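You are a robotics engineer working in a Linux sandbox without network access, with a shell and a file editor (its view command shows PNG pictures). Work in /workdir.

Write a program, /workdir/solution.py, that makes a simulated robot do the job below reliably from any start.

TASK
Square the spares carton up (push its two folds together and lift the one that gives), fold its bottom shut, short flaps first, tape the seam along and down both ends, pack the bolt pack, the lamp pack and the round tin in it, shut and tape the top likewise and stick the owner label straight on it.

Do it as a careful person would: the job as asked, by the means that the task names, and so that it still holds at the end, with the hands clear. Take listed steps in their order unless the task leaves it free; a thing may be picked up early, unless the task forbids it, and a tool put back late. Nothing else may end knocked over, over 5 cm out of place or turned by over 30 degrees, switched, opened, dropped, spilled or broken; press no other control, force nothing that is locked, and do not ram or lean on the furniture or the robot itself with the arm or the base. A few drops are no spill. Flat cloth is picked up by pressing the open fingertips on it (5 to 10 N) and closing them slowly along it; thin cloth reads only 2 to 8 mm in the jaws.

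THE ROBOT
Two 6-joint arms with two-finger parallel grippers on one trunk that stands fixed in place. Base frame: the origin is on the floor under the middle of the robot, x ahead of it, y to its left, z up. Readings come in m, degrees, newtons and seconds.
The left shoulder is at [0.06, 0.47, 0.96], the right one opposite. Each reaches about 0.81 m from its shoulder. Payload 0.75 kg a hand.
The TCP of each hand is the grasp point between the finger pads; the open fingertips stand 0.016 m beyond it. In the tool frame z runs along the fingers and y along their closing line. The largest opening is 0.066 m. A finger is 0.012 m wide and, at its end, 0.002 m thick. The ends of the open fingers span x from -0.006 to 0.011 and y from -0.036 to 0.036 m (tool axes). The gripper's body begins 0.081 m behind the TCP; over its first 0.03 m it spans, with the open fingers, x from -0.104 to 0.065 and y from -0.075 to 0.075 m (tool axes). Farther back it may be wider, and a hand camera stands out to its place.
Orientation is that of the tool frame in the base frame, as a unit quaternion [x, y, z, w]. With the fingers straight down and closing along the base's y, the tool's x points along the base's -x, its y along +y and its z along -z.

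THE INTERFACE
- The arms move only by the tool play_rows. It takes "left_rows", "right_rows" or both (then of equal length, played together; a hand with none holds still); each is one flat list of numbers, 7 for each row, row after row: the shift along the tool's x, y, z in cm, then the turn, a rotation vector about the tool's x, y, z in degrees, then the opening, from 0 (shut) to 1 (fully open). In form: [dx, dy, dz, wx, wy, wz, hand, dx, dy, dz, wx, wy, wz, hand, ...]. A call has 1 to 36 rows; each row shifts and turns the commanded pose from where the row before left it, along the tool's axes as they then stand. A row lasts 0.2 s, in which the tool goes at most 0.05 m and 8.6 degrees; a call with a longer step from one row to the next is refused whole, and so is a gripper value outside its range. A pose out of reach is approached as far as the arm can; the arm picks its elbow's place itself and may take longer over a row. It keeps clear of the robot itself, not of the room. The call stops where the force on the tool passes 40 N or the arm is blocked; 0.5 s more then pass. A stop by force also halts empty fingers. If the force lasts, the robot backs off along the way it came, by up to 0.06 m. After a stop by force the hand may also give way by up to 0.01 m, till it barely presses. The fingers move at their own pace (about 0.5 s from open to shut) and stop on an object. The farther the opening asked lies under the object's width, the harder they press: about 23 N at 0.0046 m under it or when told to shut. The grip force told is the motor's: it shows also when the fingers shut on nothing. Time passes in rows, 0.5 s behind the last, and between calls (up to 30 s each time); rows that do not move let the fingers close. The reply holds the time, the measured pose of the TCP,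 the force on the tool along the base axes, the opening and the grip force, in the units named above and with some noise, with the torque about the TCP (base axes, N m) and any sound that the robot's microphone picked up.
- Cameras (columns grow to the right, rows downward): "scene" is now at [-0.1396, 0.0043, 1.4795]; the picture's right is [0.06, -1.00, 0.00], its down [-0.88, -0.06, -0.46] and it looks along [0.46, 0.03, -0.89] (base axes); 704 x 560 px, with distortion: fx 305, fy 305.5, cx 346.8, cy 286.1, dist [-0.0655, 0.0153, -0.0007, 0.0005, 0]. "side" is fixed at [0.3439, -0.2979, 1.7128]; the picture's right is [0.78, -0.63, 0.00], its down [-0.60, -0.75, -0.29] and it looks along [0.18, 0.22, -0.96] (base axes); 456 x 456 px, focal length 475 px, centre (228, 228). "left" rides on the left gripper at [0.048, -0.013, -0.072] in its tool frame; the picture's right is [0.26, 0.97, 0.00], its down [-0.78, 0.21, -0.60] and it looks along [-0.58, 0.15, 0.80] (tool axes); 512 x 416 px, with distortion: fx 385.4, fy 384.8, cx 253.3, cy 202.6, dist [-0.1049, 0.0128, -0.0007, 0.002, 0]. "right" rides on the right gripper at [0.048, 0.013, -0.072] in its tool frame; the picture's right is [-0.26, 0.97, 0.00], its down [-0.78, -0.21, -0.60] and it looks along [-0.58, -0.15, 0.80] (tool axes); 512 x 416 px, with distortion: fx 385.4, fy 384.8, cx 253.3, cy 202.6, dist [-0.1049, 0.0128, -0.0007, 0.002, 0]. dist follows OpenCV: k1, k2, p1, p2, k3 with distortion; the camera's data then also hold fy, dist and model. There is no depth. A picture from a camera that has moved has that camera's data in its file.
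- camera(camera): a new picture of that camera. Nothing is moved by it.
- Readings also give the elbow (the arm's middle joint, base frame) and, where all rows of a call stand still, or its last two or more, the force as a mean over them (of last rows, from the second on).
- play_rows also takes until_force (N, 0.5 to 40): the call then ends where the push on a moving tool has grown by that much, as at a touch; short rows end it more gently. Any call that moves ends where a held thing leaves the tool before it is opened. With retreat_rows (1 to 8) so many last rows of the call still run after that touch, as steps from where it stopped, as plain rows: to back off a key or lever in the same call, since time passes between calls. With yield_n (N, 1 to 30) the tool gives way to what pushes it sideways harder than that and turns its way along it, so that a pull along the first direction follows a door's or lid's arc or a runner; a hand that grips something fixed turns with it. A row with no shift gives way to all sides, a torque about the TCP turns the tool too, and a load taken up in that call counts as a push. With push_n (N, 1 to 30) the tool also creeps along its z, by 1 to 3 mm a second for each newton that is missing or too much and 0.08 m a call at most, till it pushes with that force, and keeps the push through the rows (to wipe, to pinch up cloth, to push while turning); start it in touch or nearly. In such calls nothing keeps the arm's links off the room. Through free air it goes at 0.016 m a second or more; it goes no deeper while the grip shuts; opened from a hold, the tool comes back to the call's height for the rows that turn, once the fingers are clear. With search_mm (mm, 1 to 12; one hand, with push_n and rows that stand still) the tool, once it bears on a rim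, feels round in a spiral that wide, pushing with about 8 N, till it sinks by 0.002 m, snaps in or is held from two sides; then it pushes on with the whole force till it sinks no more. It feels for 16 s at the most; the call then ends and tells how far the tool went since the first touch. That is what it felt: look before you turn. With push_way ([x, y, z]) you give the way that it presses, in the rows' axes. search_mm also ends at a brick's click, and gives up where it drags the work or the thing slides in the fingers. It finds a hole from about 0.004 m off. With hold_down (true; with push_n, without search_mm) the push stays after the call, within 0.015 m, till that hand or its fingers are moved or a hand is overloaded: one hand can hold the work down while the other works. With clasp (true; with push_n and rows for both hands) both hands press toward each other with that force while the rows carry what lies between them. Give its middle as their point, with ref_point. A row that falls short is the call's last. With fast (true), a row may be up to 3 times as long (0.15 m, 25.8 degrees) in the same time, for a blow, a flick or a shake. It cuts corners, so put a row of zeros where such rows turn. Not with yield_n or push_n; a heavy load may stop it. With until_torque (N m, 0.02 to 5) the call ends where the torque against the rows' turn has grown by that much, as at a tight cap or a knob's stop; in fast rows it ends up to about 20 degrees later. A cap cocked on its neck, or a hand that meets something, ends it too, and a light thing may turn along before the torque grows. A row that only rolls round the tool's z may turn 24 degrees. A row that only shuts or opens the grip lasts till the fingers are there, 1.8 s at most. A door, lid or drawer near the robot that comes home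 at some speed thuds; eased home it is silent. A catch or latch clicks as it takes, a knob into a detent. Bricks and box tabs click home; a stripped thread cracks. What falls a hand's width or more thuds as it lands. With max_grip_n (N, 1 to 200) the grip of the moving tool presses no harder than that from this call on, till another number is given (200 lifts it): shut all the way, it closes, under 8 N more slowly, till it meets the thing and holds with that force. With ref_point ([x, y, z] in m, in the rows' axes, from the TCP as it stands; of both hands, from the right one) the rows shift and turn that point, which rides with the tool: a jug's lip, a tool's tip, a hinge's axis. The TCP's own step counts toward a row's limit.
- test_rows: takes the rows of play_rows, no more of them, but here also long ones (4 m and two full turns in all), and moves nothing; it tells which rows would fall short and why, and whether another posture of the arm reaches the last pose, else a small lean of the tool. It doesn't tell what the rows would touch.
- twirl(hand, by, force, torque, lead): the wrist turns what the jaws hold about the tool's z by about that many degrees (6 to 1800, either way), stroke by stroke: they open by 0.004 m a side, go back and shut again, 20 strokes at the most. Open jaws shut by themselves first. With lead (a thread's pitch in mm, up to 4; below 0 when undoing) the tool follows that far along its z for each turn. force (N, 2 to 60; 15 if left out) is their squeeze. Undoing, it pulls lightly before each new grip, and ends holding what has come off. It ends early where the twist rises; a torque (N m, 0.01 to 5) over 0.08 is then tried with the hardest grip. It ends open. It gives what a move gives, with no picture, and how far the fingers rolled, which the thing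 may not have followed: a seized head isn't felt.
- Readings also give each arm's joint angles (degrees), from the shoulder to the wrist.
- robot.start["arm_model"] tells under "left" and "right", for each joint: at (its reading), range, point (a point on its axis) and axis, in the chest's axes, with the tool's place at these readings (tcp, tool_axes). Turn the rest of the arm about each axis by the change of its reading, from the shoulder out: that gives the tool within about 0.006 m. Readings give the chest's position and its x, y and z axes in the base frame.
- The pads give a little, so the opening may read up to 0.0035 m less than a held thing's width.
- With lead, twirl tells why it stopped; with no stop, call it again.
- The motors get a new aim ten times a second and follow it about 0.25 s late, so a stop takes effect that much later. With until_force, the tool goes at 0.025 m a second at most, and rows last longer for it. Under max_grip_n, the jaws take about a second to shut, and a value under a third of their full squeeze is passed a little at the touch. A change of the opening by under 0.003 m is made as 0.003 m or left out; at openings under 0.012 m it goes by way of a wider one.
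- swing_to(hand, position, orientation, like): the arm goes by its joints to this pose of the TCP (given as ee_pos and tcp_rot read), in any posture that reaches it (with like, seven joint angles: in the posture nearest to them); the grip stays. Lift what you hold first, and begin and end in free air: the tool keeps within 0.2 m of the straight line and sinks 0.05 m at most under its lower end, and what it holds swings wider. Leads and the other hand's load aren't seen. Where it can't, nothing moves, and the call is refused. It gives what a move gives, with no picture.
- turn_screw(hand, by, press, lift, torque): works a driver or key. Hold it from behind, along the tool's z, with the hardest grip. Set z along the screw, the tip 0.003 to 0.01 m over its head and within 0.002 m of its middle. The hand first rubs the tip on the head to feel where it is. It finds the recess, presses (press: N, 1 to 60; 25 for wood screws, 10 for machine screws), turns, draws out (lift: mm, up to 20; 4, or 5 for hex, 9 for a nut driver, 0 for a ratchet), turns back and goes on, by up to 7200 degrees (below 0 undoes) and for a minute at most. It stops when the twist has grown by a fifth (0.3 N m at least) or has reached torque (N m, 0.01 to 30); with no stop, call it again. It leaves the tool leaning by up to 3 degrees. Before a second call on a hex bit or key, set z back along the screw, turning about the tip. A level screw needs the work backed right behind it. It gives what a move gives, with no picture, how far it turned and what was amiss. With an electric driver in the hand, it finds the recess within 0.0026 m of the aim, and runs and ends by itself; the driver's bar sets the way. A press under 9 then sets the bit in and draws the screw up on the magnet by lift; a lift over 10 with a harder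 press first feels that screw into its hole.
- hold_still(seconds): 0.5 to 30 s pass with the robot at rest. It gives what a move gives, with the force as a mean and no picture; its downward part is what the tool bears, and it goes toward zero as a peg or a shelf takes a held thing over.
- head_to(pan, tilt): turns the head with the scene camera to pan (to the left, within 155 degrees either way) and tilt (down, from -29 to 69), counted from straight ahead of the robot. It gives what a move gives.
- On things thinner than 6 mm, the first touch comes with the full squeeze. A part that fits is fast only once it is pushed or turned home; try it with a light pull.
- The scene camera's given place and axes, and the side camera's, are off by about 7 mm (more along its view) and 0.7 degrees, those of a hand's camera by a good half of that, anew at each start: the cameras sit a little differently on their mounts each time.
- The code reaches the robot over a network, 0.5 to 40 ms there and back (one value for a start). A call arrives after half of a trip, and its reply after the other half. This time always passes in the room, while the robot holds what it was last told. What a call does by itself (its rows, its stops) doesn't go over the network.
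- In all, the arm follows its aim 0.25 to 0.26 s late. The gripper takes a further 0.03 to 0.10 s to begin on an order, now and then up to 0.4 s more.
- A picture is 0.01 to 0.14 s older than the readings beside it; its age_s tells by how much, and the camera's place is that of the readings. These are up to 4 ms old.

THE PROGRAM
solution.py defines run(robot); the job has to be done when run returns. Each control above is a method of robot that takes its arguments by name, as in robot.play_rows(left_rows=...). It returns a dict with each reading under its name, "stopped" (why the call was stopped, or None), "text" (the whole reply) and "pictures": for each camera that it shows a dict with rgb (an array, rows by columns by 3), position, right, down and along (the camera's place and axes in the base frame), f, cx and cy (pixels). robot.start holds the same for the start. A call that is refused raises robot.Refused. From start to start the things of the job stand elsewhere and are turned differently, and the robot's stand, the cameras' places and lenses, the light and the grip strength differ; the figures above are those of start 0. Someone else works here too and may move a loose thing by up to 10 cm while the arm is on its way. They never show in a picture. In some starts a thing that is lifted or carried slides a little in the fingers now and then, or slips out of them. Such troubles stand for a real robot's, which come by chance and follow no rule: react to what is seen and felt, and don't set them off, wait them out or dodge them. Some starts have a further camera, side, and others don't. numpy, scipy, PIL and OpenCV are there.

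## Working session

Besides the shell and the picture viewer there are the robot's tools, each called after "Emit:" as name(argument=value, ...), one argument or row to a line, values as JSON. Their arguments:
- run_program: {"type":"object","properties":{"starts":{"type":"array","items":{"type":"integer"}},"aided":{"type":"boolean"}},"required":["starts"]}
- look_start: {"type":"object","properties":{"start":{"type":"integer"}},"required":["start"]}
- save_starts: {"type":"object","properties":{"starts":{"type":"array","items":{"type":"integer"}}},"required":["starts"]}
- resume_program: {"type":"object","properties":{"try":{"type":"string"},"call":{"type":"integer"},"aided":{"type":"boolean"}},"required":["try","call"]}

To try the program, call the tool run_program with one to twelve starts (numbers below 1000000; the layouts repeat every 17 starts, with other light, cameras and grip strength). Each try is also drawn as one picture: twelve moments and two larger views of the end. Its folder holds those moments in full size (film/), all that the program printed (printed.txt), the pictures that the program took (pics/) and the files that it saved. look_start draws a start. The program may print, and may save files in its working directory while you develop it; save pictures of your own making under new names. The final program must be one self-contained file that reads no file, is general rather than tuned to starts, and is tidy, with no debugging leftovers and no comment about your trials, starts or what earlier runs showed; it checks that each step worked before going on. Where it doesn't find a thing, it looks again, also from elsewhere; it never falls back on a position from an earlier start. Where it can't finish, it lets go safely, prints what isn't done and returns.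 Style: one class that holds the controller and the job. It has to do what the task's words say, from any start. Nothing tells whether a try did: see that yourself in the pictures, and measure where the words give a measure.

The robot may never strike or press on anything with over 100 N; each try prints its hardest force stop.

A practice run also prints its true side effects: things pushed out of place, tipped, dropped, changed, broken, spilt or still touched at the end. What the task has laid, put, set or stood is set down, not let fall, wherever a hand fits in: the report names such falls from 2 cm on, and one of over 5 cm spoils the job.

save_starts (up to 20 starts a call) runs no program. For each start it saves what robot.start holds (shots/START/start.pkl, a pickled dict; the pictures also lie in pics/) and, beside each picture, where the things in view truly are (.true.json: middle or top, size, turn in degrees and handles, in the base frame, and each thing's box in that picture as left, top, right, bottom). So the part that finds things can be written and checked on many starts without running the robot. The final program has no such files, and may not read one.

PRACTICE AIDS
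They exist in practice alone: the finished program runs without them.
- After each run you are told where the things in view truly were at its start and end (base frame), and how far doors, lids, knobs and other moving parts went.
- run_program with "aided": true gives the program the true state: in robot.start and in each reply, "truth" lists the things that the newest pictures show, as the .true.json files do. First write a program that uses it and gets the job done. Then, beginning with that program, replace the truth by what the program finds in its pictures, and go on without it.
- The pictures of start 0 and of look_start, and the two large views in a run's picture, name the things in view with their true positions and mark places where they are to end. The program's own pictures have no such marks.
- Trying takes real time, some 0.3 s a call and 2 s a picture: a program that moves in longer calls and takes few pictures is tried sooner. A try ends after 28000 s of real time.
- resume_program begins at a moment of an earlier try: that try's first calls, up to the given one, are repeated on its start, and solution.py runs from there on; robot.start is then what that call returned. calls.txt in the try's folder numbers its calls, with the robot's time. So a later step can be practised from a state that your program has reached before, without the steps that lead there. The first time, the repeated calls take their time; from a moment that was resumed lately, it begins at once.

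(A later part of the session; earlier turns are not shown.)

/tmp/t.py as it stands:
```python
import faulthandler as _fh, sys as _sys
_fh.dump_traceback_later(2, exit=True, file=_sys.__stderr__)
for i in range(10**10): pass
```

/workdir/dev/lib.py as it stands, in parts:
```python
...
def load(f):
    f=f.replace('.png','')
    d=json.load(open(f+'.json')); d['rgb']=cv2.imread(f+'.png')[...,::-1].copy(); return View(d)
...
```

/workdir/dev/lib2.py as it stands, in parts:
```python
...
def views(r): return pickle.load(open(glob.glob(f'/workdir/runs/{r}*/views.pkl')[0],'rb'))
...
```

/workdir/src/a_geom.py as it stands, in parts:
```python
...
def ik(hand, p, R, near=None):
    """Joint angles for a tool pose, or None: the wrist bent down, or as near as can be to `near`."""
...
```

Emit:
run_program(
  starts=[17,20,22,24,26,29],
  aided=true,
)

```text
start 17: the program ran to its end; ended at 230 s after 114 calls; force stops 2, the hardest at 42 N; side effects: none; picture: runs/067_start17/film.png
truly, at the start (base frame, m): spares carton middle [0.477, 0.029, 0.722], turned -89.0 degrees; bolt pack middle [0.457, 0.393, 0.737], turned 155.0 degrees; spares carton inside top [0.432, 0.028, 0.808], turned -89.0 degrees; lamp pack middle [0.377, -0.319, 0.74], turned -97.0 degrees; round tin middle [0.397, 0.298, 0.735], turned -112.0 degrees; owner label middle [0.508, 0.259, 0.795], turned -90.0 degrees; label feeder middle [0.534, 0.259, 0.757], turned -90.0 degrees; spares carton back bottom flap middle [0.386, -0.143, 0.732], turned to 0.0 degrees (shut 90.0, open 0.0); spares carton left wall middle [0.476, 0.064, 0.729], turned to 2.0 degrees (shut 90.0, open 0.0); spares carton left bottom flap middle [0.386, 0.063, 0.729], turned to 0.0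 degrees (shut 90.0, open 0.0); spares carton left top flap middle [0.566, 0.065, 0.729], turned to 0.0 degrees (shut 90.0, open 0.0); spares carton back wall middle [0.48, -0.141, 0.732], turned to 178.0 degrees (shut 90.0, open 0.0); spares carton front bottom flap middle [0.383, 0.027, 0.722], turned to 0.0 degrees (shut 90.0, open 0.0); spares carton front top flap middle [0.571, 0.03, 0.722], turned to 0.0 degrees (shut 90.0, open 0.0); spares carton back top flap middle [0.573, -0.14, 0.732], turned to 0.0 degrees (shut 90.0, open 0.0)
truly, at the end (base frame, m): spares carton middle [0.42, -0.203, 0.856], turned -23.0 degrees; bolt pack middle [0.457, 0.393, 0.737], turned 155.0 degrees; spares carton inside top [0.454, -0.123, 0.901], turned -23.0 degrees; lamp pack middle [0.377, -0.319, 0.74], turned -97.0 degrees; round tin middle [0.397, 0.298, 0.735], turned -112.0 degrees; owner label middle [0.508, 0.259, 0.795], turned -90.0 degrees; spares carton front bottom flap middle [0.42, -0.202, 0.95], turned to 1.4 degrees (shut 90.0, open 0.0); spares carton front top flap middle [0.419, -0.207, 0.763], turned to -5.1 degrees (shut 90.0, open 0.0); spares carton right bottom flap middle [0.53, -0.156, 0.922], turned to 64.4 degrees (shut 90.0, open 0.0); spares carton left bottom flap middle [0.382, -0.092, 0.9], turned to 94.3 degrees (shut 90.0, open 0.0); label feeder middle [0.534, 0.259, 0.757], turned -90.0 degrees; spares carton left wall middle [0.342, -0.075, 0.856], turned to 90.1 degrees (shut 90.0, open 0.0)
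truly, parts that move: spares carton back bottom flap turns from 90 (shut) to 0 (open) degrees: 0 at the start, -21.2 to 7.9 on the way, 7.9 at the end; spares carton left wall turns from 90 (shut) to 0 (open) degrees: 2 at the start, 2 to 95.5 on the way, 90.1 at the end; spares carton left bottom flap turns from 90 (shut) to 0 (open) degrees: 0 at the start, -0.4 to 172 on the way, 94.3 at the end; spares carton left top flap turns from 90 (shut) to 0 (open) degrees: 0 at the start, -2 to 4.1 on the way, -0.1 at the end; spares carton back wall turns from 90 (shut) to 0 (open) degrees: 178 at the start, 84.5 to 178 on the way, 88.9 at the end; spares carton front bottom flap turns from 90 (shut) to 0 (open) degrees: 0 at the start, 0 to 3.8 on the way, 1.4 at the end; spares carton front top flap turns from 90 (shut) to 0 (open) degrees: 0 at the start, -13.4 to 6.4 on the way, -5.1 at the end; spares carton back top flap turns from 90 (shut) to 0 (open) degrees: 0 at the start, -33.6 to 18 on the way, -0.2 at the end

start 20: the program ran to its end; ended at 263 s after 127 calls; force stops 3, the hardest at 42 N; side effects: none; picture: runs/067_start20/film.png
truly, at the start (base frame, m): spares carton middle [0.495, 0.05, 0.722], turned -90.0 degrees; bolt pack middle [0.435, 0.268, 0.737], turned -21.0 degrees; spares carton inside top [0.45, 0.05, 0.808], turned -90.0 degrees; lamp pack middle [0.35, -0.357, 0.74], turned -79.0 degrees; round tin middle [0.387, 0.455, 0.735], turned 65.0 degrees; owner label middle [0.535, 0.265, 0.795], turned -90.0 degrees; spares carton back bottom flap middle [0.401, -0.12, 0.732], turned to 0.0 degrees (shut 90.0, open 0.0); spares carton front bottom flap middle [0.401, 0.05, 0.722], turned to 0.0 degrees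 (shut 90.0, open 0.0); spares carton back wall middle [0.495, -0.12, 0.732], turned to 178.0 degrees (shut 90.0, open 0.0); spares carton left bottom flap middle [0.405, 0.085, 0.729], turned to 0.0 degrees (shut 90.0, open 0.0); spares carton left wall middle [0.495, 0.085, 0.729], turned to 2.0 degrees (shut 90.0, open 0.0); spares carton back top flap middle [0.589, -0.12, 0.732], turned to 0.0 degrees (shut 90.0, open 0.0); label feeder middle [0.561, 0.265, 0.757], turned -90.0 degrees; spares carton front top flap middle [0.589, 0.05, 0.722], turned to 0.0 degrees (shut 90.0, open 0.0); spares carton left top flap middle [0.585, 0.085, 0.729], turned to 0.0 degrees (shut 90.0, open 0.0); red tape gun middle [0.569, -0.371, 0.749], turned 10.0 degrees
truly, at the end (base frame, m): spares carton middle [0.441, -0.2, 0.856], turned -24.0 degrees; bolt pack middle [0.435, 0.268, 0.737], turned -21.0 degrees; spares carton inside top [0.477, -0.121, 0.901], turned -24.0 degrees; lamp pack middle [0.35, -0.357, 0.74], turned -79.0 degrees; round tin middle [0.387, 0.455, 0.735], turned 65.0 degrees; owner label middle [0.535, 0.265, 0.795], turned -90.0 degrees; spares carton front bottom flap middle [0.442, -0.2, 0.95], turned to 0.6 degrees (shut 90.0, open 0.0); spares carton front top flap middle [0.44, -0.203, 0.763], turned to -5.0 degrees (shut 90.0, open 0.0); spares carton left bottom flap middle [0.406, -0.09, 0.901], turned to 92.5 degrees (shut 90.0, open 0.0); spares carton right bottom flap middle [0.553, -0.155, 0.919], turned to 67.9 degrees (shut 90.0, open 0.0); red tape gun middle [0.569, -0.371, 0.749], turned 10.0 degrees
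truly, parts that move: spares carton back bottom flap turns from 90 (shut) to 0 (open) degrees: 0 at the start, -10.9 to 9.7 on the way, 9.7 at the end; spares carton front bottom flap turns from 90 (shut) to 0 (open) degrees: 0 at the start, -0.6 to 5.9 on the way, 0.6 at the end; spares carton back wall turns from 90 (shut) to 0 (open) degrees: 178 at the start, 83.8 to 178 on the way, 89 at the end; spares carton left bottom flap turns from 90 (shut) to 0 (open) degrees: 0 at the start, -1.2 to 170.7 on the way, 92.5 at the end; spares carton left wall turns from 90 (shut) to 0 (open) degrees: 2 at the start, 2 to 96.2 on the way, 91 at the end; spares carton back top flap turns from 90 (shut) to 0 (open) degrees: 0 at the start, -2.2 to 5.2 on the way, 1.5 at the end; spares carton front top flap turns from 90 (shut) to 0 (open) degrees: 0 at the start, -13.1 to 8.9 on the way, -5 at the end; spares carton left top flap turns from 90 (shut) to 0 (open) degrees: 0 at the start, -1.7 to 0 on the way, -1.4 at the end

start 22: the program ran to its end; ended at 228 s after 119 calls; force stops 3, the hardest at 44 N; side effects: none; picture: runs/067_start22/film.png
truly, at the start (base frame, m): spares carton middle [0.495, 0.05, 0.722], turned -90.0 degrees; bolt pack middle [0.364, 0.302, 0.737], turned -118.0 degrees; spares carton inside top [0.45, 0.05, 0.808], turned -90.0 degrees; lamp pack middle [0.383, -0.32, 0.74], turned -93.0 degrees; round tin middle [0.395, 0.417, 0.735], turned 18.0 degrees; owner label middle [0.535, 0.265, 0.795], turned -90.0 degrees; label feeder middle [0.561, 0.265, 0.757], turned -90.0 degrees; spares carton back bottom flap middle [0.401, -0.12, 0.732], turned to 0.0 degrees (shut 90.0, open 0.0); spares carton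 front bottom flap middle [0.401, 0.05, 0.722], turned to 0.0 degrees (shut 90.0, open 0.0); spares carton left bottom flap middle [0.405, 0.085, 0.729], turned to 0.0 degrees (shut 90.0, open 0.0); spares carton left wall middle [0.495, 0.085, 0.729], turned to 2.0 degrees (shut 90.0, open 0.0); spares carton back wall middle [0.495, -0.12, 0.732], turned to 178.0 degrees (shut 90.0, open 0.0); spares carton left top flap middle [0.585, 0.085, 0.729], turned to 0.0 degrees (shut 90.0, open 0.0); spares carton front top flap middle [0.589, 0.05, 0.722], turned to 0.0 degrees (shut 90.0, open 0.0); spares carton back top flap middle [0.589, -0.12, 0.732], turned to 0.0 degrees (shut 90.0, open 0.0)
truly, at the end (base frame, m): spares carton middle [0.425, -0.203, 0.856], turned -30.0 degrees; bolt pack middle [0.364, 0.302, 0.737], turned -118.0 degrees; spares carton inside top [0.468, -0.128, 0.901], turned -30.0 degrees; lamp pack middle [0.382, -0.322, 0.74], turned -94.0 degrees; round tin middle [0.395, 0.417, 0.735], turned 18.0 degrees; owner label middle [0.535, 0.265, 0.795], turned -90.0 degrees; spares carton front bottom flap middle [0.421, -0.21, 0.95], turned to -9.4 degrees (shut 90.0, open 0.0); spares carton right bottom flap middle [0.542, -0.17, 0.922], turned to 64.3 degrees (shut 90.0, open 0.0); spares carton front top flap middle [0.423, -0.207, 0.763], turned to -5.4 degrees (shut 90.0, open 0.0); spares carton left bottom flap middle [0.401, -0.091, 0.9], turned to 94.2 degrees (shut 90.0, open 0.0); red tape gun middle [0.569, -0.371, 0.749], turned 10.0 degrees; spares carton right wall middle [0.576, -0.19, 0.856], turned to 88.5 degrees (shut 90.0, open 0.0); label feeder middle [0.561, 0.265, 0.757], turned -90.0 degrees
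truly, parts that move: spares carton back bottom flap turns from 90 (shut) to 0 (open) degrees: 0 at the start, -10.3 to 5.1 on the way, 2.3 at the end; spares carton front bottom flap turns from 90 (shut) to 0 (open) degrees: 0 at the start, -20.4 to 12.9 on the way, -9.4 at the end; spares carton left bottom flap turns from 90 (shut) to 0 (open) degrees: 0 at the start, -0.4 to 172 on the way, 94.2 at the end; spares carton left wall turns from 90 (shut) to 0 (open) degrees: 2 at the start, 2 to 97.4 on the way, 88.5 at the end; spares carton back wall turns from 90 (shut) to 0 (open) degrees: 178 at the start, 82.6 to 178 on the way, 91.5 at the end; spares carton left top flap turns from 90 (shut) to 0 (open) degrees: 0 at the start, -1.9 to 0 on the way, -1.3 at the end; spares carton front top flap turns from 90 (shut) to 0 (open) degrees: 0 at the start, -13.3 to 5.1 on the way, -5.4 at the end; spares carton back top flap turns from 90 (shut) to 0 (open) degrees: 0 at the start, -2.5 to 15.6 on the way, 4.7 at the end

start 24: the program ran to its end; ended at 309 s after 125 calls; force stops 3, the hardest at 42 N; side effects: none; picture: runs/067_start24/film.png
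truly, at the start (base frame, m): spares carton middle [0.428, 0.036, 0.722], turned -93.0 degrees; bolt pack middle [0.289, 0.261, 0.737], turned 62.0 degrees; spares carton inside top [0.384, 0.038, 0.808], turned -93.0 degrees; lamp pack middle [0.297, -0.363, 0.74], turned -93.0 degrees; round tin middle [0.326, 0.375, 0.735], turned -103.0 degrees; owner label middle [0.445, 0.269, 0.795], turned -92.0 degrees; label feeder middle [0.471, 0.269, 0.757], turned -92.0 degrees; spares carton back bottom flap middle [0.326, -0.129, 0.732], turned to 0.0 degrees (shut 90.0, open 0.0); spares carton back wall middle [0.42, -0.134, 0.732], turned to 178.0 degrees (shut 90.0, open 0.0); spares carton front bottom flap middle [0.335, 0.04, 0.722], turned to 0.0 degrees (shut 90.0, open 0.0); spares carton left bottom flap middle [0.34, 0.075, 0.729], turned to 0.0 degrees (shut 90.0, open 0.0); spares carton back top flap middle [0.514, -0.138, 0.732], turned to 0.0 degrees (shut 90.0, open 0.0); spares carton left wall middle [0.43, 0.071, 0.729], turned to 2.0 degrees (shut 90.0, open 0.0); spares carton front top flap middle [0.522, 0.031, 0.722], turned to 0.0 degrees (shut 90.0, open 0.0); spares carton left top flap middle [0.52, 0.067, 0.729], turned to 0.0 degrees (shut 90.0, open 0.0); red tape gun middle [0.524, -0.362, 0.749], turned 4.0 degrees
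truly, at the end (base frame, m): spares carton middle [0.371, -0.224, 0.855], turned -34.0 degrees; bolt pack middle [0.289, 0.261, 0.737], turned 62.0 degrees; spares carton inside top [0.419, -0.152, 0.9], turned -34.0 degrees; lamp pack middle [0.297, -0.363, 0.74], turned -93.0 degrees; round tin middle [0.326, 0.375, 0.735], turned -103.0 degrees; owner label middle [0.445, 0.269, 0.795], turned -91.0 degrees; spares carton front bottom flap middle [0.366, -0.231, 0.948], turned to -11.3 degrees (shut 90.0, open 0.0); spares carton right bottom flap middle [0.489, -0.197, 0.917], turned to 70.6 degrees (shut 90.0, open 0.0); spares carton front top flap middle [0.366, -0.231, 0.762], turned to -12.4 degrees (shut 90.0, open 0.0); spares carton right wall middle [0.523, -0.221, 0.856], turned to 88.0 degrees (shut 90.0, open 0.0); spares carton left bottom flap middle [0.355, -0.111, 0.899], turned to 94.3 degrees (shut 90.0, open 0.0); label feeder middle [0.471, 0.269, 0.757], turned -91.0 degrees; red tape gun middle [0.524, -0.362, 0.749], turned 4.0 degrees; spares carton left wall middle [0.32, -0.085, 0.856], turned to 88.0 degrees (shut 90.0, open 0.0); spares carton back bottom flap middle [0.471, -0.084, 0.95], turned to 1.4 degrees (shut 90.0, open 0.0); spares carton right top flap middle [0.522, -0.22, 0.766], turned to 1.3 degrees (shut 90.0, open 0.0)
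truly, parts that move: spares carton back bottom flap turns from 90 (shut) to 0 (open) degrees: 0 at the start, -15.6 to 4.2 on the way, 1.4 at the end; spares carton back wall turns from 90 (shut) to 0 (open) degrees: 178 at the start, 84.2 to 178 on the way, 92 at the end; spares carton front bottom flap turns from 90 (shut) to 0 (open) degrees: 0 at the start, -27.1 to 10.9 on the way, -11.3 at the end; spares carton left bottom flap turns from 90 (shut) to 0 (open) degrees: 0 at the start, -0.1 to 172 on the way, 94.3 at the end; spares carton back top flap turns from 90 (shut) to 0 (open) degrees: 0 at the start, -2.8 to 18.2 on the way, 5.1 at the end; spares carton left wall turns from 90 (shut) to 0 (open) degrees: 2 at the start, 2 to 95.8 on the way, 88 at the end; spares carton front top flap turns from 90 (shut) to 0 (open) degrees: 0 at the start, -37.3 to 5 on the way, -12.4 at the end; spares carton left top flap turns from 90 (shut) to 0 (open) degrees: 0 at the start, -2.3 to 0 on the way, -1.4 at the end

start 26: the program ran to its end; ended at 239 s after 115 calls; force stops 2, the hardest at 42 N; side effects: none; picture: runs/067_start26/film.png
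truly, at the start (base frame, m): spares carton middle [0.495, 0.05, 0.722], turned -90.0 degrees; bolt pack middle [0.362, 0.458, 0.737], turned 179.0 degrees; spares carton inside top [0.45, 0.05, 0.808], turned -90.0 degrees; lamp pack middle [0.383, -0.32, 0.74], turned -93.0 degrees; round tin middle [0.424, 0.28, 0.735], turned -153.0 degrees; owner label middle [0.535, 0.265, 0.795], turned -90.0 degrees; spares carton back bottom flap middle [0.401, -0.12, 0.732], turned to 0.0 degrees (shut 90.0, open 0.0); spares carton front bottom flap middle [0.401, 0.05, 0.722], turned to 0.0 degrees (shut 90.0, open 0.0); spares carton left bottom flap middle [0.405, 0.085, 0.729], turned to 0.0 degrees (shut 90.0, open 0.0); spares carton back wall middle [0.495, -0.12, 0.732], turned to 178.0 degrees (shut 90.0, open 0.0); spares carton left wall middle [0.495, 0.085, 0.729], turned to 2.0 degrees (shut 90.0, open 0.0); label feeder middle [0.561, 0.265, 0.757], turned -90.0 degrees; spares carton back top flap middle [0.589, -0.12, 0.732], turned to 0.0 degrees (shut 90.0, open 0.0); spares carton front top flap middle [0.589, 0.05, 0.722], turned to 0.0 degrees (shut 90.0, open 0.0); spares carton left top flap middle [0.585, 0.085, 0.729], turned to 0.0 degrees (shut 90.0, open 0.0)
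truly, at the end (base frame, m): spares carton middle [0.484, -0.235, 0.856], turned 10.0 degrees; bolt pack middle [0.362, 0.458, 0.737], turned 179.0 degrees; spares carton inside top [0.47, -0.149, 0.901], turned 10.0 degrees; lamp pack middle [0.383, -0.32, 0.74], turned -93.0 degrees; round tin middle [0.424, 0.28, 0.735], turned -153.0 degrees; owner label middle [0.535, 0.265, 0.795], turned -90.0 degrees; spares carton front bottom flap middle [0.488, -0.255, 0.945], turned to -27.6 degrees (shut 90.0, open 0.0); spares carton left bottom flap middle [0.395, -0.164, 0.901], turned to 92.5 degrees (shut 90.0, open 0.0); spares carton left wall middle [0.353, -0.169, 0.856], turned to 87.7 degrees (shut 90.0, open 0.0); spares carton left top flap middle [0.352, -0.169, 0.766], turned to -1.0 degrees (shut 90.0, open 0.0); spares carton front top flap middle [0.485, -0.238, 0.763], turned to -4.6 degrees (shut 90.0, open 0.0); label feeder middle [0.561, 0.265, 0.757], turned -90.0 degrees
truly, parts that move: spares carton back bottom flap turns from 90 (shut) to 0 (open) degrees: 0 at the start, -10.8 to 4.6 on the way, 0.3 at the end; spares carton front bottom flap turns from 90 (shut) to 0 (open) degrees: 0 at the start, -58.8 to 10.8 on the way, -27.6 at the end; spares carton left bottom flap turns from 90 (shut) to 0 (open) degrees: 0 at the start, -0.9 to 168.9 on the way, 92.5 at the end; spares carton back wall turns from 90 (shut) to 0 (open) degrees: 178 at the start, 83.8 to 178 on the way, 92.3 at the end; spares carton left wall turns from 90 (shut) to 0 (open) degrees: 2 at the start, 2 to 96.2 on the way, 87.7 at the end; spares carton back top flap turns from 90 (shut) to 0 (open) degrees: 0 at the start, -2.9 to 6 on the way, 3 at the end;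 spares carton front top flap turns from 90 (shut) to 0 (open) degrees: 0 at the start, -11.9 to 7.5 on the way, -4.6 at the end; spares carton left top flap turns from 90 (shut) to 0 (open) degrees: 0 at the start, -1.9 to 0 on the way, -1 at the end

start 29: the program ran to its end; ended at 282 s after 145 calls; force stops 1, the hardest at 43 N; side effects: spares tape gun is still touched; picture: runs/067_start29/film.png
truly, at the start (base frame, m): spares carton middle [0.46, 0.045, 0.722], turned -93.0 degrees; bolt pack middle [0.575, 0.396, 0.737], turned 21.0 degrees; spares carton inside top [0.415, 0.048, 0.808], turned -93.0 degrees; lamp pack middle [0.393, -0.315, 0.74], turned -121.0 degrees; round tin middle [0.452, 0.327, 0.735], turned 133.0 degrees; owner label middle [0.544, 0.26, 0.795], turned -90.0 degrees; label feeder middle [0.57, 0.26, 0.757], turned -90.0 degrees; spares carton back bottom flap middle [0.356, -0.119, 0.732], turned to 0.0 degrees (shut 90.0, open 0.0); spares carton left bottom flap middle [0.372, 0.086, 0.729], turned to 0.0 degrees (shut 90.0, open 0.0); spares carton right bottom flap middle [0.358, -0.154, 0.725], turned to -0.0 degrees (shut 90.0, open 0.0); spares carton left wall middle [0.462, 0.08, 0.729], turned to 2.0 degrees (shut 90.0, open 0.0); spares carton front bottom flap middle [0.366, 0.051, 0.722], turned to 0.0 degrees (shut 90.0, open 0.0); spares carton back wall middle [0.45, -0.124, 0.732], turned to 178.0 degrees (shut 90.0, open 0.0); spares carton left top flap middle [0.552, 0.075, 0.729], turned to 0.0 degrees (shut 90.0, open 0.0); spares carton front top flap middle [0.553, 0.04, 0.722], turned to 0.0 degrees (shut 90.0, open 0.0); spares carton back top flap middle [0.543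, -0.13, 0.732], turned to 0.0 degrees (shut 90.0, open 0.0)
truly, at the end (base frame, m): spares carton middle [0.415, -0.039, 0.856], turned -42.0 degrees; bolt pack middle [0.575, 0.396, 0.737], turned 21.0 degrees; spares carton inside top [0.473, 0.025, 0.901], turned -42.0 degrees; lamp pack middle [0.393, -0.315, 0.74], turned -121.0 degrees; round tin middle [0.452, 0.327, 0.735], turned 133.0 degrees; owner label middle [0.544, 0.26, 0.795], turned -90.0 degrees; red tape gun middle [0.388, -0.733, 0.742], turned -169.0 degrees; spares carton front bottom flap middle [0.438, -0.013, 0.933], turned to 53.4 degrees (shut 90.0, open 0.0); spares carton back bottom flap middle [0.513, 0.06, 0.933], turned to 53.1 degrees (shut 90.0, open 0.0); spares carton left bottom flap middle [0.416, 0.075, 0.9], turned to 93.7 degrees (shut 90.0, open 0.0); spares carton right bottom flap middle [0.535, -0.029, 0.904], turned to 88.9 degrees (shut 90.0, open 0.0); spares carton left wall middle [0.385, 0.105, 0.856], turned to 87.7 degrees (shut 90.0, open 0.0); spares carton back wall middle [0.536, 0.085, 0.856], turned to 92.3 degrees (shut 90.0, open 0.0); spares carton left top flap middle [0.384, 0.106, 0.767], turned to -1.3 degrees (shut 90.0, open 0.0); spares carton front top flap middle [0.415, -0.039, 0.763], turned to -0.4 degrees (shut 90.0, open 0.0); spares carton back top flap middle [0.535, 0.084, 0.763], turned to 1.9 degrees (shut 90.0, open 0.0)
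truly, parts that move: spares carton back bottom flap turns from 90 (shut) to 0 (open) degrees: 0 at the start, -14.3 to 90.3 on the way, 53.1 at the end; spares carton left bottom flap turns from 90 (shut) to 0 (open) degrees: 0 at the start, -0.7 to 170.7 on the way, 93.7 at the end; spares carton right bottom flap turns from 90 (shut) to 0 (open) degrees: -0 at the start, -0.3 to 128.7 on the way, 88.9 at the end; spares carton left wall turns from 90 (shut) to 0 (open) degrees: 2 at the start, 2 to 97.8 on the way, 87.7 at the end; spares carton front bottom flap turns from 90 (shut) to 0 (open) degrees: 0 at the start, -0.2 to 90.4 on the way, 53.4 at the end; spares carton back wall turns from 90 (shut) to 0 (open) degrees: 178 at the start, 82.2 to 178 on the way, 92.3 at the end; spares carton left top flap turns from 90 (shut) to 0 (open) degrees: 0 at the start, -2.1 to 0 on the way, -1.3 at the end; spares carton front top flap turns from 90 (shut) to 0 (open) degrees: 0 at the start, -3.3 to 2.8 on the way, -0.4 at the end
```

```bash
cd /workdir; sed -i "s/if re.match(r'#\\\\d+ \\\\w+\$',l) or/if l.startswith('room') or re.match(r'#\\\\d+ \\\\w+\$',l) or/" dev/t.py; python3 dev/t.py 067 -26 | grep -v "q 0.[6-9]" | grep -v "^self\|^raise\|^part\|^return" | cut -c1-190 | head -90
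```

```text
== 067_start17
#88 pinched L[524 78 972]e[-2 0 -2]F[-1 0 4]w2 R[352 -83 977]e[-1 1 1]F[-3 -4 2]w2 | C[436 -8 856] h91 r0 t0 s92 lb104
#93 held L[378 72 1030]e[-4 0 4]F[2 -2 -3]w41 R[475 -147 920]e[2 4 7]F[2 1 10]w26 | C[443 -45 857] h155 r0 t0 s92 lb95 rb91
#96 folded L[558 28 902]e[39 39 -3]F[-4 19 18]w66 R[475 -154 919]e[2 -2 6]F[-3 -5 14]w28 | C[440 -55 857] h155 r0 t1 s92 bb7 bt-4 fb4 ft6
#99 stopped in row 16 (right hand): force 41 N
#100 folded R[476 -151 938]e[0 -1 0]F[-3 -4 6]w66 | C[446 -57 856] h154 r0 t0 s88 bt5 ft-12 rb64
#102 folded L[554 26 897]e[35 37 -8]F[4 10 8]w65 R[474 -152 913]e[9 -14 10]F[-13 -15 21]w66 | C[440 -57 854] h153 r-0 t1 s88 bt18 rb74
#104 stopped in row 18 (right hand): force 42 N
#105 folded R[478 -154 938]e[0 -1 1]F[0 -3 6]w66 | C[440 -53 854] h151 r-0 t1 s88 rb64
Traceback (most recent call last):
second = self.fold_over_edge('right' 1 0.06)
RuntimeError: a long flap does not go down
Stopped as a long flap does not go down. Not done: folding the bottom shut taping the bottom packing folding the top shut taping the top labelling
#114 end | C[454 -123 857] h157 r-0 t0 s90 ft-5
== 067_start20
#101 pinched L[522 80 970]e[0 0 -3]F[-4 3 0]w3 R[348 -77 976]e[1 0 0]F[2 2 4]w2 | C[433 -8 856] h90 r-0 t0 s92 lb109
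#106 held L[382 75 1029]e[0 2 2]F[1 0 -3]w41 R[473 -148 919]e[0 4 6]F[6 6 12]w26 | C[443 -48 856] h155 r-0 t0 s92 lb94 rb91
#108 folded L[556 28 903]e[37 39 -3]F[4 11 18]w66 R[472 -154 918]e[-1 -3 5]F[-3 -5 11]w27 | C[439 -60 857] h155 r0 t0 s92 fb6 ft9
#111 stopped in row 16 (right hand): force 42 N
#112 folded L[552 34 868]e[33 45 -37]F[13 4 -2]w65 R[476 -149 938]e[1 -2 0]F[-2 -4 8]w66 | C[452 -61 856] h153 r-0 t0 s92 ft-9 rb67
#114 stopped in row 18 (right hand): force 41 N
#115 folded L[551 32 871]e[32 43 -34]F[10 5 -1]w65 | C[457 -67 856] h154 r-0 t0 s89 bt4
#117 stopped in row 18 (right hand): force 40 N
#118 folded L[547 31 870]e[28 42 -35]F[7 7 -3]w65 R[477 -154 938]e[0 -1 0]F[-2 -5 6]w66 | C[456 -72 856] h157 r-0 t0 s88
Traceback (most recent call last):
second = self.fold_over_edge('right' 1 0.06)
RuntimeError: a long flap does not go down
Stopped as a long flap does not go down. Not done: folding the bottom shut taping the bottom packing folding the top shut taping the top labelling
#127 end | C[478 -122 856] h156 r0 t0 s91 ft-5
== 067_start22
#95 held L[382 73 1029]e[0 0 2]F[1 0 -3]w40 R[475 -150 920]e[2 2 7]F[5 4 14]w26 | C[451 -53 856] h155 r-0 t0 s89 lb95 rb91
#97 folded L[555 28 903]e[36 39 -3]F[-1 16 17]w66 R[474 -158 919]e[0 -6 6]F[-2 -2 16]w28 | C[450 -64 857] h157 r0 t0 s92 ft5
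#103 stopped in row 12 (right hand): force 44 N
#104 folded L[513 -6 871]e[-5 5 -35]F[13 -10 -2]w66 R[452 -151 971]e[0 -1 0]F[1 -1 6]w65 | C[419 -163 856] h162 r-0 t0 s92 bt7 fb12 ft-2 rb72 lamp[382 -322 740]y-94
#106 stopped in row 16 (right hand): force 42 N
#107 folded R[469 -138 978]e[0 0 0]F[2 2 6]w66 | C[448 -155 855] h150 r-0 t1 s92 bt15 ft-6 rb68
#109 stopped in row 16 (right hand): force 40 N
#110 folded L[515 -3 872]e[-4 8 -33]F[-6 7 -3]w66 R[470 -151 969]e[0 0 2]F[-3 -2 6]w65 | C[472 -125 856] h150 r-0 t1 s91 bt4 fb-18 ft-11 rb64
Traceback (most recent call last):
second = self.fold_over_edge('right' 1 0.06)
RuntimeError: a long flap does not go down
Stopped as a long flap does not go down. Not done: folding the bottom shut taping the bottom packing folding the top shut taping the top labelling
#119 end | C[470 -129 857] h150 r0 t0 s92 fb-9 ft-5
== 067_start24
#103 held L[384 74 1031]e[1 1 4]F[1 -1 -4]w40 R[474 -147 920]e[1 4 7]F[6 5 13]w26 | C[439 -49 856] h155 r-0 t0 s92 rb92
#106 folded L[554 27 899]e[35 38 -6]F[0 14 16]w66 R[473 -154 919]e[0 -3 6]F[-3 -5 13]w28 | C[436 -57 857] h155 r0 t0 s92 bb4 ft5
#109 stopped in row 4 (right hand): force 40 N
#110 folded L[511 -8 869]e[-8 3 -36]F[3 -2 -3]w66 R[435 -185 1021]e[0 0 0]F[0 -1 -1]w62 | C[401 -131 856] h161 r-0 t0 s92 rb66
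#112 stopped in row 12 (right hand): force 42 N
#113 folded R[459 -157 1019]e[-1 0 0]F[-1 0 1]w66 | C[420 -110 856] h162 r-0 t0 s92 bt5 ft-4
#115 stopped in row 18 (right hand): force 40 N
#116 folded L[540 22 868]e[21 34 -37]F[8 3 -2]w65 R[464 -143 946]e[0 -1 5]F[-4 -4 8]w66 | C[447 -75 871] h155 r-0 t13 s91 fb-25 ft-33 rb84
Traceback (most recent call last):
second = self.fold_over_edge('right' 1 0.06)
RuntimeError: a long flap does not go down
Stopped as a long flap does not go down. Not done: folding the bottom shut taping the bottom packing folding the top shut taping the top labelling
#125 end | C[421 -153 856] h146 r-0 t0 s92 fb-11 ft-12 rb71
== 067_start26
#90 pinched L[517 73 969]e[-1 0 -5]F[4 -3 2]w2 R[345 -85 975]e[0 2 -1]F[1 2 4]w2 | C[430 -15 857] h89 r0 t0 s92 lb93
#95 held L[382 72 1028]e[-1 -1 1]F[1 -1 -3]w40 R[475 -149 920]e[2 2 7]F[5 3 13]w26 | C[439 -49 856] h154 r-0 t0 s92 rb91
#97 folded L[553 26 901]e[34 37 -4]F[4 11 17]w65 R[473 -156 919]e[0 -4 6]F[-3 -5 14]w28 | C[435 -59 856] h154 r0 t0 s92 fb5 ft8
#100 stopped in row 4 (right hand): force 42 N
#101 folded L[511 -6 870]e[-8 5 -35]F[-4 3 -3]w66 R[432 -185 1022]e[1 0 0]F[1 0 0]w62 | C[423 -145 856] h174 r-0 t0 s92 rb65
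#103 stopped in row 12 (right hand): force 42 N
#104 folded R[458 -154 1018]e[0 0 0]F[1 1 0]w66 | C[449 -127 856] h173 r-0 t0 s92
#106 folded L[537 18 872]e[18 29 -34]F[4 4 -2]w65 R[474 -136 925]e[9 2 22]F[-6 -5 22]w64 | C[480 -98 859] h168 r0 t2 s88 fb-59 ft-12
Traceback (most recent call last):
second = self.fold_over_edge('right' 1 0.06)
RuntimeError: a long flap does not go down
Stopped as a long flap does not go down. Not done: folding the bottom shut taping the bottom packing folding the top shut taping the top labelling
#115 end | C[473 -149 856] h-170 r-0 t0 s92 fb-28 ft-5
== 067_start29
#119 [-0.151 -0.058 10. ] R[674 -303 1036]e[91 -190 -8]F[1 0 0]w22
roller [-274 149 -62] grip [-48 -14 -9] [0.5 1.1] lean 0
#120 [-0.136 -0.002 12. ] R[674 -282 1082]e[110 -178 -19]F[-6 -1 -6]w22
roller [-263 132 -16] grip [-47 -14 -9] [0.3 0.5] lean -1
#121 [-0.104 0.012 -12. ] R[692 -330 1065]e[85 -207 -35]F[1 0 -1]w22
roller [-243 123 -11] grip [-49 -15 -9] [0.3 0.7] lean -19
#122 [-0.035 0.012 -12. ] R[661 -266 1072]e[118 -170 -28]F[13 3 -6]w22
roller [-192 81 -6] grip [-49 -14 -9] [0.7 1.2] lean -18
#124 right hand out of reach approached as far as the arm can: row 13 (row 13: joint 4 at its end (1 is at the shoulder); short by 0.007 m and 1.0 degrees)
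#124 [0.116 0.012 15. ] L[444 12 923]e[-4 -6 -1]F[0 -3 23]w0 R[601 -170 1084]e[278 -170 -30]F[5 -2 -7]w22 | C[473 -7 856] h143 r-0 t0 s92 bb84 bt4
roller [-123 49 -7] grip [-49 -14 -8] [0.5 0.7] lean -10
#125 right hand out of reach approached as far as the arm can: row 1 (row 1: joint 4 at its end (1 is at the shoulder); short by 0.005 m and 1.0 degrees)
#125 [0.143 -0.009 55. ] R[600 -167 1084]e[411 -226 47]F[4 -7 -8]w22
roller [-124 50 -8] grip [-49 -14 -8] [0.5 1.0] lean -9
#126 [0.136 -0.01 55. ] R[602 -174 1079]e[406 -230 43]F[6 0 -1]w22
roller [-129 55 -14] grip [-49 -14 -8] [0.6 0.8] lean -9
#127 [0.136 -0.007 55. ] R[608 -186 1077]e[412 -242 38]F[-3 -3 -5]w22
roller [-138 65 -14] grip [-48 -15 -9] [0.6 0.8] lean -9
```

```bash
cd /workdir; python3 dev/t.py 067_start29 96 119 | cut -c1-250; python3 dev/t.py 067_start29 130 | grep -v "^roller"| cut -c1-250 | tail -12; for s in 17 20 22 24 26 29; do python3 dev/t.py 067_start$s 32 60 | grep -E "dragged|pushed|gave|55 |square|stopped|carton C" | cut -c1-150 | head -9; done
```

```text
== 067_start29
#99 held L[379 72 1029]e[-3 -1 2]F[-1 0 -4]w40 R[476 -149 920]e[3 3 7]F[4 3 10]w26 | C[442 -51 856] h156 r-0 t0 s92 rb92
#101 folded L[534 4 904]e[15 15 -1]F[1 7 18]w66 | C[441 -54 856] h156 r0 t0 s92 bb90
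#104 folded R[466 -141 904]e[0 -3 0]F[-10 -9 14]w66 fb90
#107 astride L[409 -36 927]e[1 0 0]F[-7 10 30]w55 R[467 -138 903]e[2 0 0]F[-4 -4 12]w66 | C[442 -51 856] h156 r-0 t0 s92
gun by right: [ 638.4 -370.4 15.7] q 0.81 c 0.90
gun by right: [ 632.2 -372.2 15.2] q 0.88 c 0.76
#114 gripped L[408 -40 927]e[-1 -4 0]F[-6 6 28]w55 R[589 -398 742]e[-3 4 -3]F[-4 0 3]w22 | C[441 -55 856] h156 r-0 t0 s92
carton C[444 -54 856] h156 r0 t0 s90 q 0.79
#117 right hand out of reach approached as far as the arm can: row 19 (row 19: the arm can't take that pose from this posture; short by 0.028 m and 6.0 degrees)
gun in hand [-48.6 -17.1 -1.5 2.7] q 0.80
#118 in hand R[639 -417 1144]e[52 -305 -2]F[-8 2 -1]w22
roller [-278 258 47] grip [-48 -15 -10] [0.5 1.0] lean -6
#119 [-0.151 -0.058 10. ] R[674 -303 1036]e[91 -190 -8]F[1 0 0]w22
roller [-274 149 -62] grip [-48 -14 -9] [0.5 1.1] lean 0
#134 [0.14 -0.057 30. ] R[634 -239 1060]e[378 -269 27]F[0 2 -1]w22
#135 [0.186 0.04 20. ] R[683 -304 1144]e[438 -339 4]F[-12 -2 -5]w22
#138 stopped in row 20 (right hand): force 43 N
Traceback (most recent call last):
part()
self.put_gun_back()
self.travel(but=('gun',) right=ways[:1:-1])
raise RuntimeError('an arm met something on its way')
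RuntimeError: an arm met something on its way
Stopped as an arm met something on its way. Not done: taping the bottom packing folding the top shut taping the top labelling
The hands are not clear as the right arm does not reach the work.
#145 end L[451 49 1077]e[3 1 13]F[0 0 -3]w30 R[413 -717 810]e[6 -4 14]F[5 -9 -10]w22 | C[475 23 856] h138 r-0 t0 s92 bb53 fb53
#32 seen roun[397 298 735]y-112 lamp[377 -319 740]y-97 bolt[457 393 737]y155 owne[508 259 795]y-90
carton C[480 -58 726] h91 r0 t90 s2 q 0.93
#40 pushed L[455 162 733]e[1 1 0]F[-6 23 11]w0 R[465 -264 742]e[0 5 2]F[-2 -20 2]w46 | C[477 -53 727] h91 r-0 t90 s2
#41 gave R[467 -262 767]e[2 5 3]F[-1 -19 -4]w46 | C[477 -52 739] h92 r0 t90 s10
#42 55 R[465 -200 874]e[2 -1 4]F[-7 -8 2]w46 | C[474 -23 791] h91 r0 t90 s52
carton C[476 -25 791] h91 r0 t90 s52 q 0.93
#45 square L[422 71 760]e[-1 1 -3]F[1 0 1]w0 R[428 -197 910]e[2 2 9]F[-6 -6 8]w46 | C[438 -68 827] h90 r9 t90 s96
carton C[ 447 -102 755] h89 r0 t90 s21 q 0.80
carton C[ 448 -102 754] h89 r0 t90 s21 q 0.81
#32 seen roun[387 455 735]y65 lamp[350 -357 740]y-79 bolt[435 268 737]y-21 owne[535 265 795]y-90
#35 dragged L[466 107 744]e[1 2 -2]F[11 -6 1]w40 R[468 -158 747]e[3 -3 1]F[9 5 3]w40 | C[467 -29 727] h89 r-0 t90 s2
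carton C[470 -26 727] h89 r0 t90 s2 q 0.97
#40 dragged L[471 94 744]e[5 4 -2]F[-5 9 11]w40 R[462 -167 747]e[-1 3 1]F[8 10 2]w40 | C[466 -38 727] h87 r-0 t90 s2
carton C[469 -35 727] h87 r0 t90 s2 q 0.98
#45 dragged L[457 92 744]e[1 2 -2]F[10 -6 2]w40 R[447 -170 747]e[3 0 1]F[9 6 4]w40 | C[450 -43 727] h87 r-0 t90 s2
carton C[454 -40 727] h88 r0 t90 s2 q 0.74
carton C[454 -40 727] h88 r0 t90 s2 q 0.74
#57 pushed L[443 176 737]e[2 1 0]F[-3 21 7]w0 R[427 -246 740]e[1 5 0]F[-5 -21 0]w46 | C[450 -39 727] h88 r-0 t90 s2
#35 dragged L[487 82 747]e[8 7 1]F[-6 10 11]w39 R[479 -178 750]e[-1 7 4]F[8 8 6]w39 | C[492 -50 727] h88 r-0 t90 s2
carton C[485 -49 727] h89 r0 t90 s2 q 0.98
carton C[485 -49 727] h89 r0 t90 s2 q 0.98
#47 pushed L[468 170 736]e[1 0 1]F[-5 24 11]w0 R[466 -256 743]e[3 3 3]F[-6 -21 2]w46
#48 gave R[466 -254 768]e[3 4 5]F[0 -20 -2]w46 | C[494 -47 741] h89 r0 t90 s11
#49 55 R[466 -191 873]e[3 -1 3]F[-7 -8 2]w46 | C[494 -15 793] h89 r0 t90 s54
carton C[489 -13 792] h89 r0 t90 s54 q 0.91
#52 square L[421 69 762]e[-2 0 -3]F[3 -4 -8]w0 R[426 -197 904]e[0 2 3]F[-6 -6 2]w46 | C[451 -70 825] h90 r8 t90 s97
carton C[433 -72 769] h92 r0 t90 s32 q 0.67
#35 dragged L[431 64 743]e[5 4 -2]F[-2 8 10]w40 R[414 -200 747]e[0 0 1]F[6 8 4]w40 | C[419 -67 727] h87 r-0 t90 s2
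carton C[424 -68 725] h87 r0 t90 s1 q 0.98
#40 dragged L[428 63 744]e[1 3 -1]F[2 3 4]w40
carton C[424 -69 725] h86 r0 t90 s1 q 0.96
carton C[424 -69 725] h86 r0 t90 s1 q 0.97
#50 pushed L[413 150 732]e[-3 0 -4]F[-7 23 7]w0 R[392 -273 740]e[1 5 0]F[-7 -21 2]w46
#51 gave R[394 -270 767]e[3 6 4]F[0 -17 -5]w46 | C[421 -63 741] h87 r-0 t90 s11
#52 55 R[396 -209 871]e[1 -1 0]F[-6 -7 0]w46 | C[422 -33 792] h87 r-0 t90 s53
carton C[427 -34 791] h86 r0 t90 s53 q 0.92
#35 dragged L[436 124 744]e[3 4 -2]F[7 -6 2]w40 R[440 -145 746]e[4 -5 1]F[9 3 4]w40 | C[444 -16 727] h88 r-0 t90 s2
carton C[446 -14 726] h89 r0 t90 s2 q 0.82
carton C[446 -14 726] h89 r0 t90 s2 q 0.77
#47 pushed L[437 205 735]e[-2 0 -1]F[-6 23 9]w0 R[429 -221 742]e[0 4 2]F[-6 -22 2]w46
#48 gave R[431 -219 767]e[2 4 3]F[-1 -20 -3]w46 | C[446 -13 740] h88 r-0 t90 s10
#49 55 R[434 -158 873]e[3 -3 3]F[-8 -11 3]w46 | C[448 16 791] h89 r0 t90 s52
carton C[445 19 791] h91 r0 t90 s53 q 0.72
#52 square L[430 69 764]e[-3 0 -2]F[6 -4 -6]w0 R[435 -197 910]e[2 2 9]F[-6 -7 7]w46 | C[443 -72 827] h89 r9 t90 s96
carton C[440 -92 764] h90 r0 t90 s28 q 0.81
#35 dragged L[431 120 748]e[4 0 2]F[10 -8 4]w40 R[418 -139 751]e[6 0 5]F[8 2 7]w40 | C[423 -11 727] h88 r1 t90 s2
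carton C[427 -10 727] h87 r0 t90 s2 q 0.94
carton C[427 -10 727] h87 r0 t90 s2 q 0.93
#47 pushed L[437 211 733]e[0 1 0]F[-7 25 12]w0 R[418 -222 741]e[0 -1 1]F[-9 -29 3]w46
#48 gave R[421 -219 765]e[3 -1 2]F[2 -21 -3]w46 | C[425 -9 740] h88 r0 t90 s10
#49 55 R[423 -155 871]e[2 -5 1]F[-7 -12 4]w46 | C[427 23 793] h88 r0 t90 s54
carton C[433 25 792] h88 r0 t90 s54 q 0.86
#52 square L[446 69 763]e[1 1 -1]F[5 -4 -8]w0 R[445 -199 901]e[0 0 0]F[-7 -6 2]w46 | C[442 -69 825] h90 r8 t90 s98
carton C[445 -74 765] h91 r0 t90 s30 q 0.87
```

```bash
cd /workdir; grep -n "gun" runs/067_start29/printed.txt | head -5 | cut -c1-200; cat > dev/q1.py <<'E'
exec(open('/workdir/dev/lib2.py').read())
S=pickle.load(open('/workdir/runs/067_start29/states.pkl','rb'))
for n in (113,116,117,118,119):
    if n in S:
        s=pickle.loads(S[n]); print(n, s['arm']['right'].q.round(), s['arm']['right'].offset.round(1))
for v in views('067_start29'):
    if v.n in range(108,120): print(v.n, v.camera, ik('right',*v.tools['right']).round(), getattr(v,'read',O).round())
E
timeout 100 python3 dev/q1.py; ls runs/067_start29; sed -n 112,120p runs/067_start29/calls.txt
```

```text
4:  gun by scene: [ 627.2 -374.1   14.8] q 0.92 c 0.85
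105:  gun by right: [ 638.4 -370.4   15.7] q 0.81 c 0.90
106:  gun by right: [ 632.2 -372.2   15.2] q 0.88 c 0.76
110:  gun in hand [-48.6 -17.1  -1.5   2.7] q 0.80
155:    self.put_gun_back()
116 [ -13.   33.   91.   61.   96. -129.] [ 0.9 -0.1  0.  -2.  -1.3  2.2]
117 [ 22.  26.  75. -80. -46.  63.] [ 0.9 -0.1  0.  -2.  -1.3  2.2]
118 [ 22.  26.  75. -80. -46.  63.] [ 0.9 -0.1  0.  -2.  -1.3  2.2]
119 [ 22.  31.  85. -69. -48.  47.] [ 0.9 -0.1  0.  -2.  -1.3  2.2]
111 right [   7.   43.   70.   -0.   67. -166.] [   7.   43.   69.    2.   69. -168.]
113 right [   7.   53.   68.   -0.   60. -168.] [   7.   53.   68.    2.   61. -170.]
115 scene [   8.   53.   68.   -0.   59. -167.] [0. 0. 0.]
118 scene [   5.    6.   96.  120.    0. -124.] [0. 0. 0.]
calls.txt
film
film.png
pics
printed.txt
solution.py
states.pkl
views.pkl
112 224.6 s play_rows
113 224.6 s camera
114 225.8 s play_rows
115 225.9 s camera
116 230.5 s play_rows
117 235.4 s play_rows
118 235.4 s camera
119 237.9 s play_rows
120 240.7 s play_rows
```

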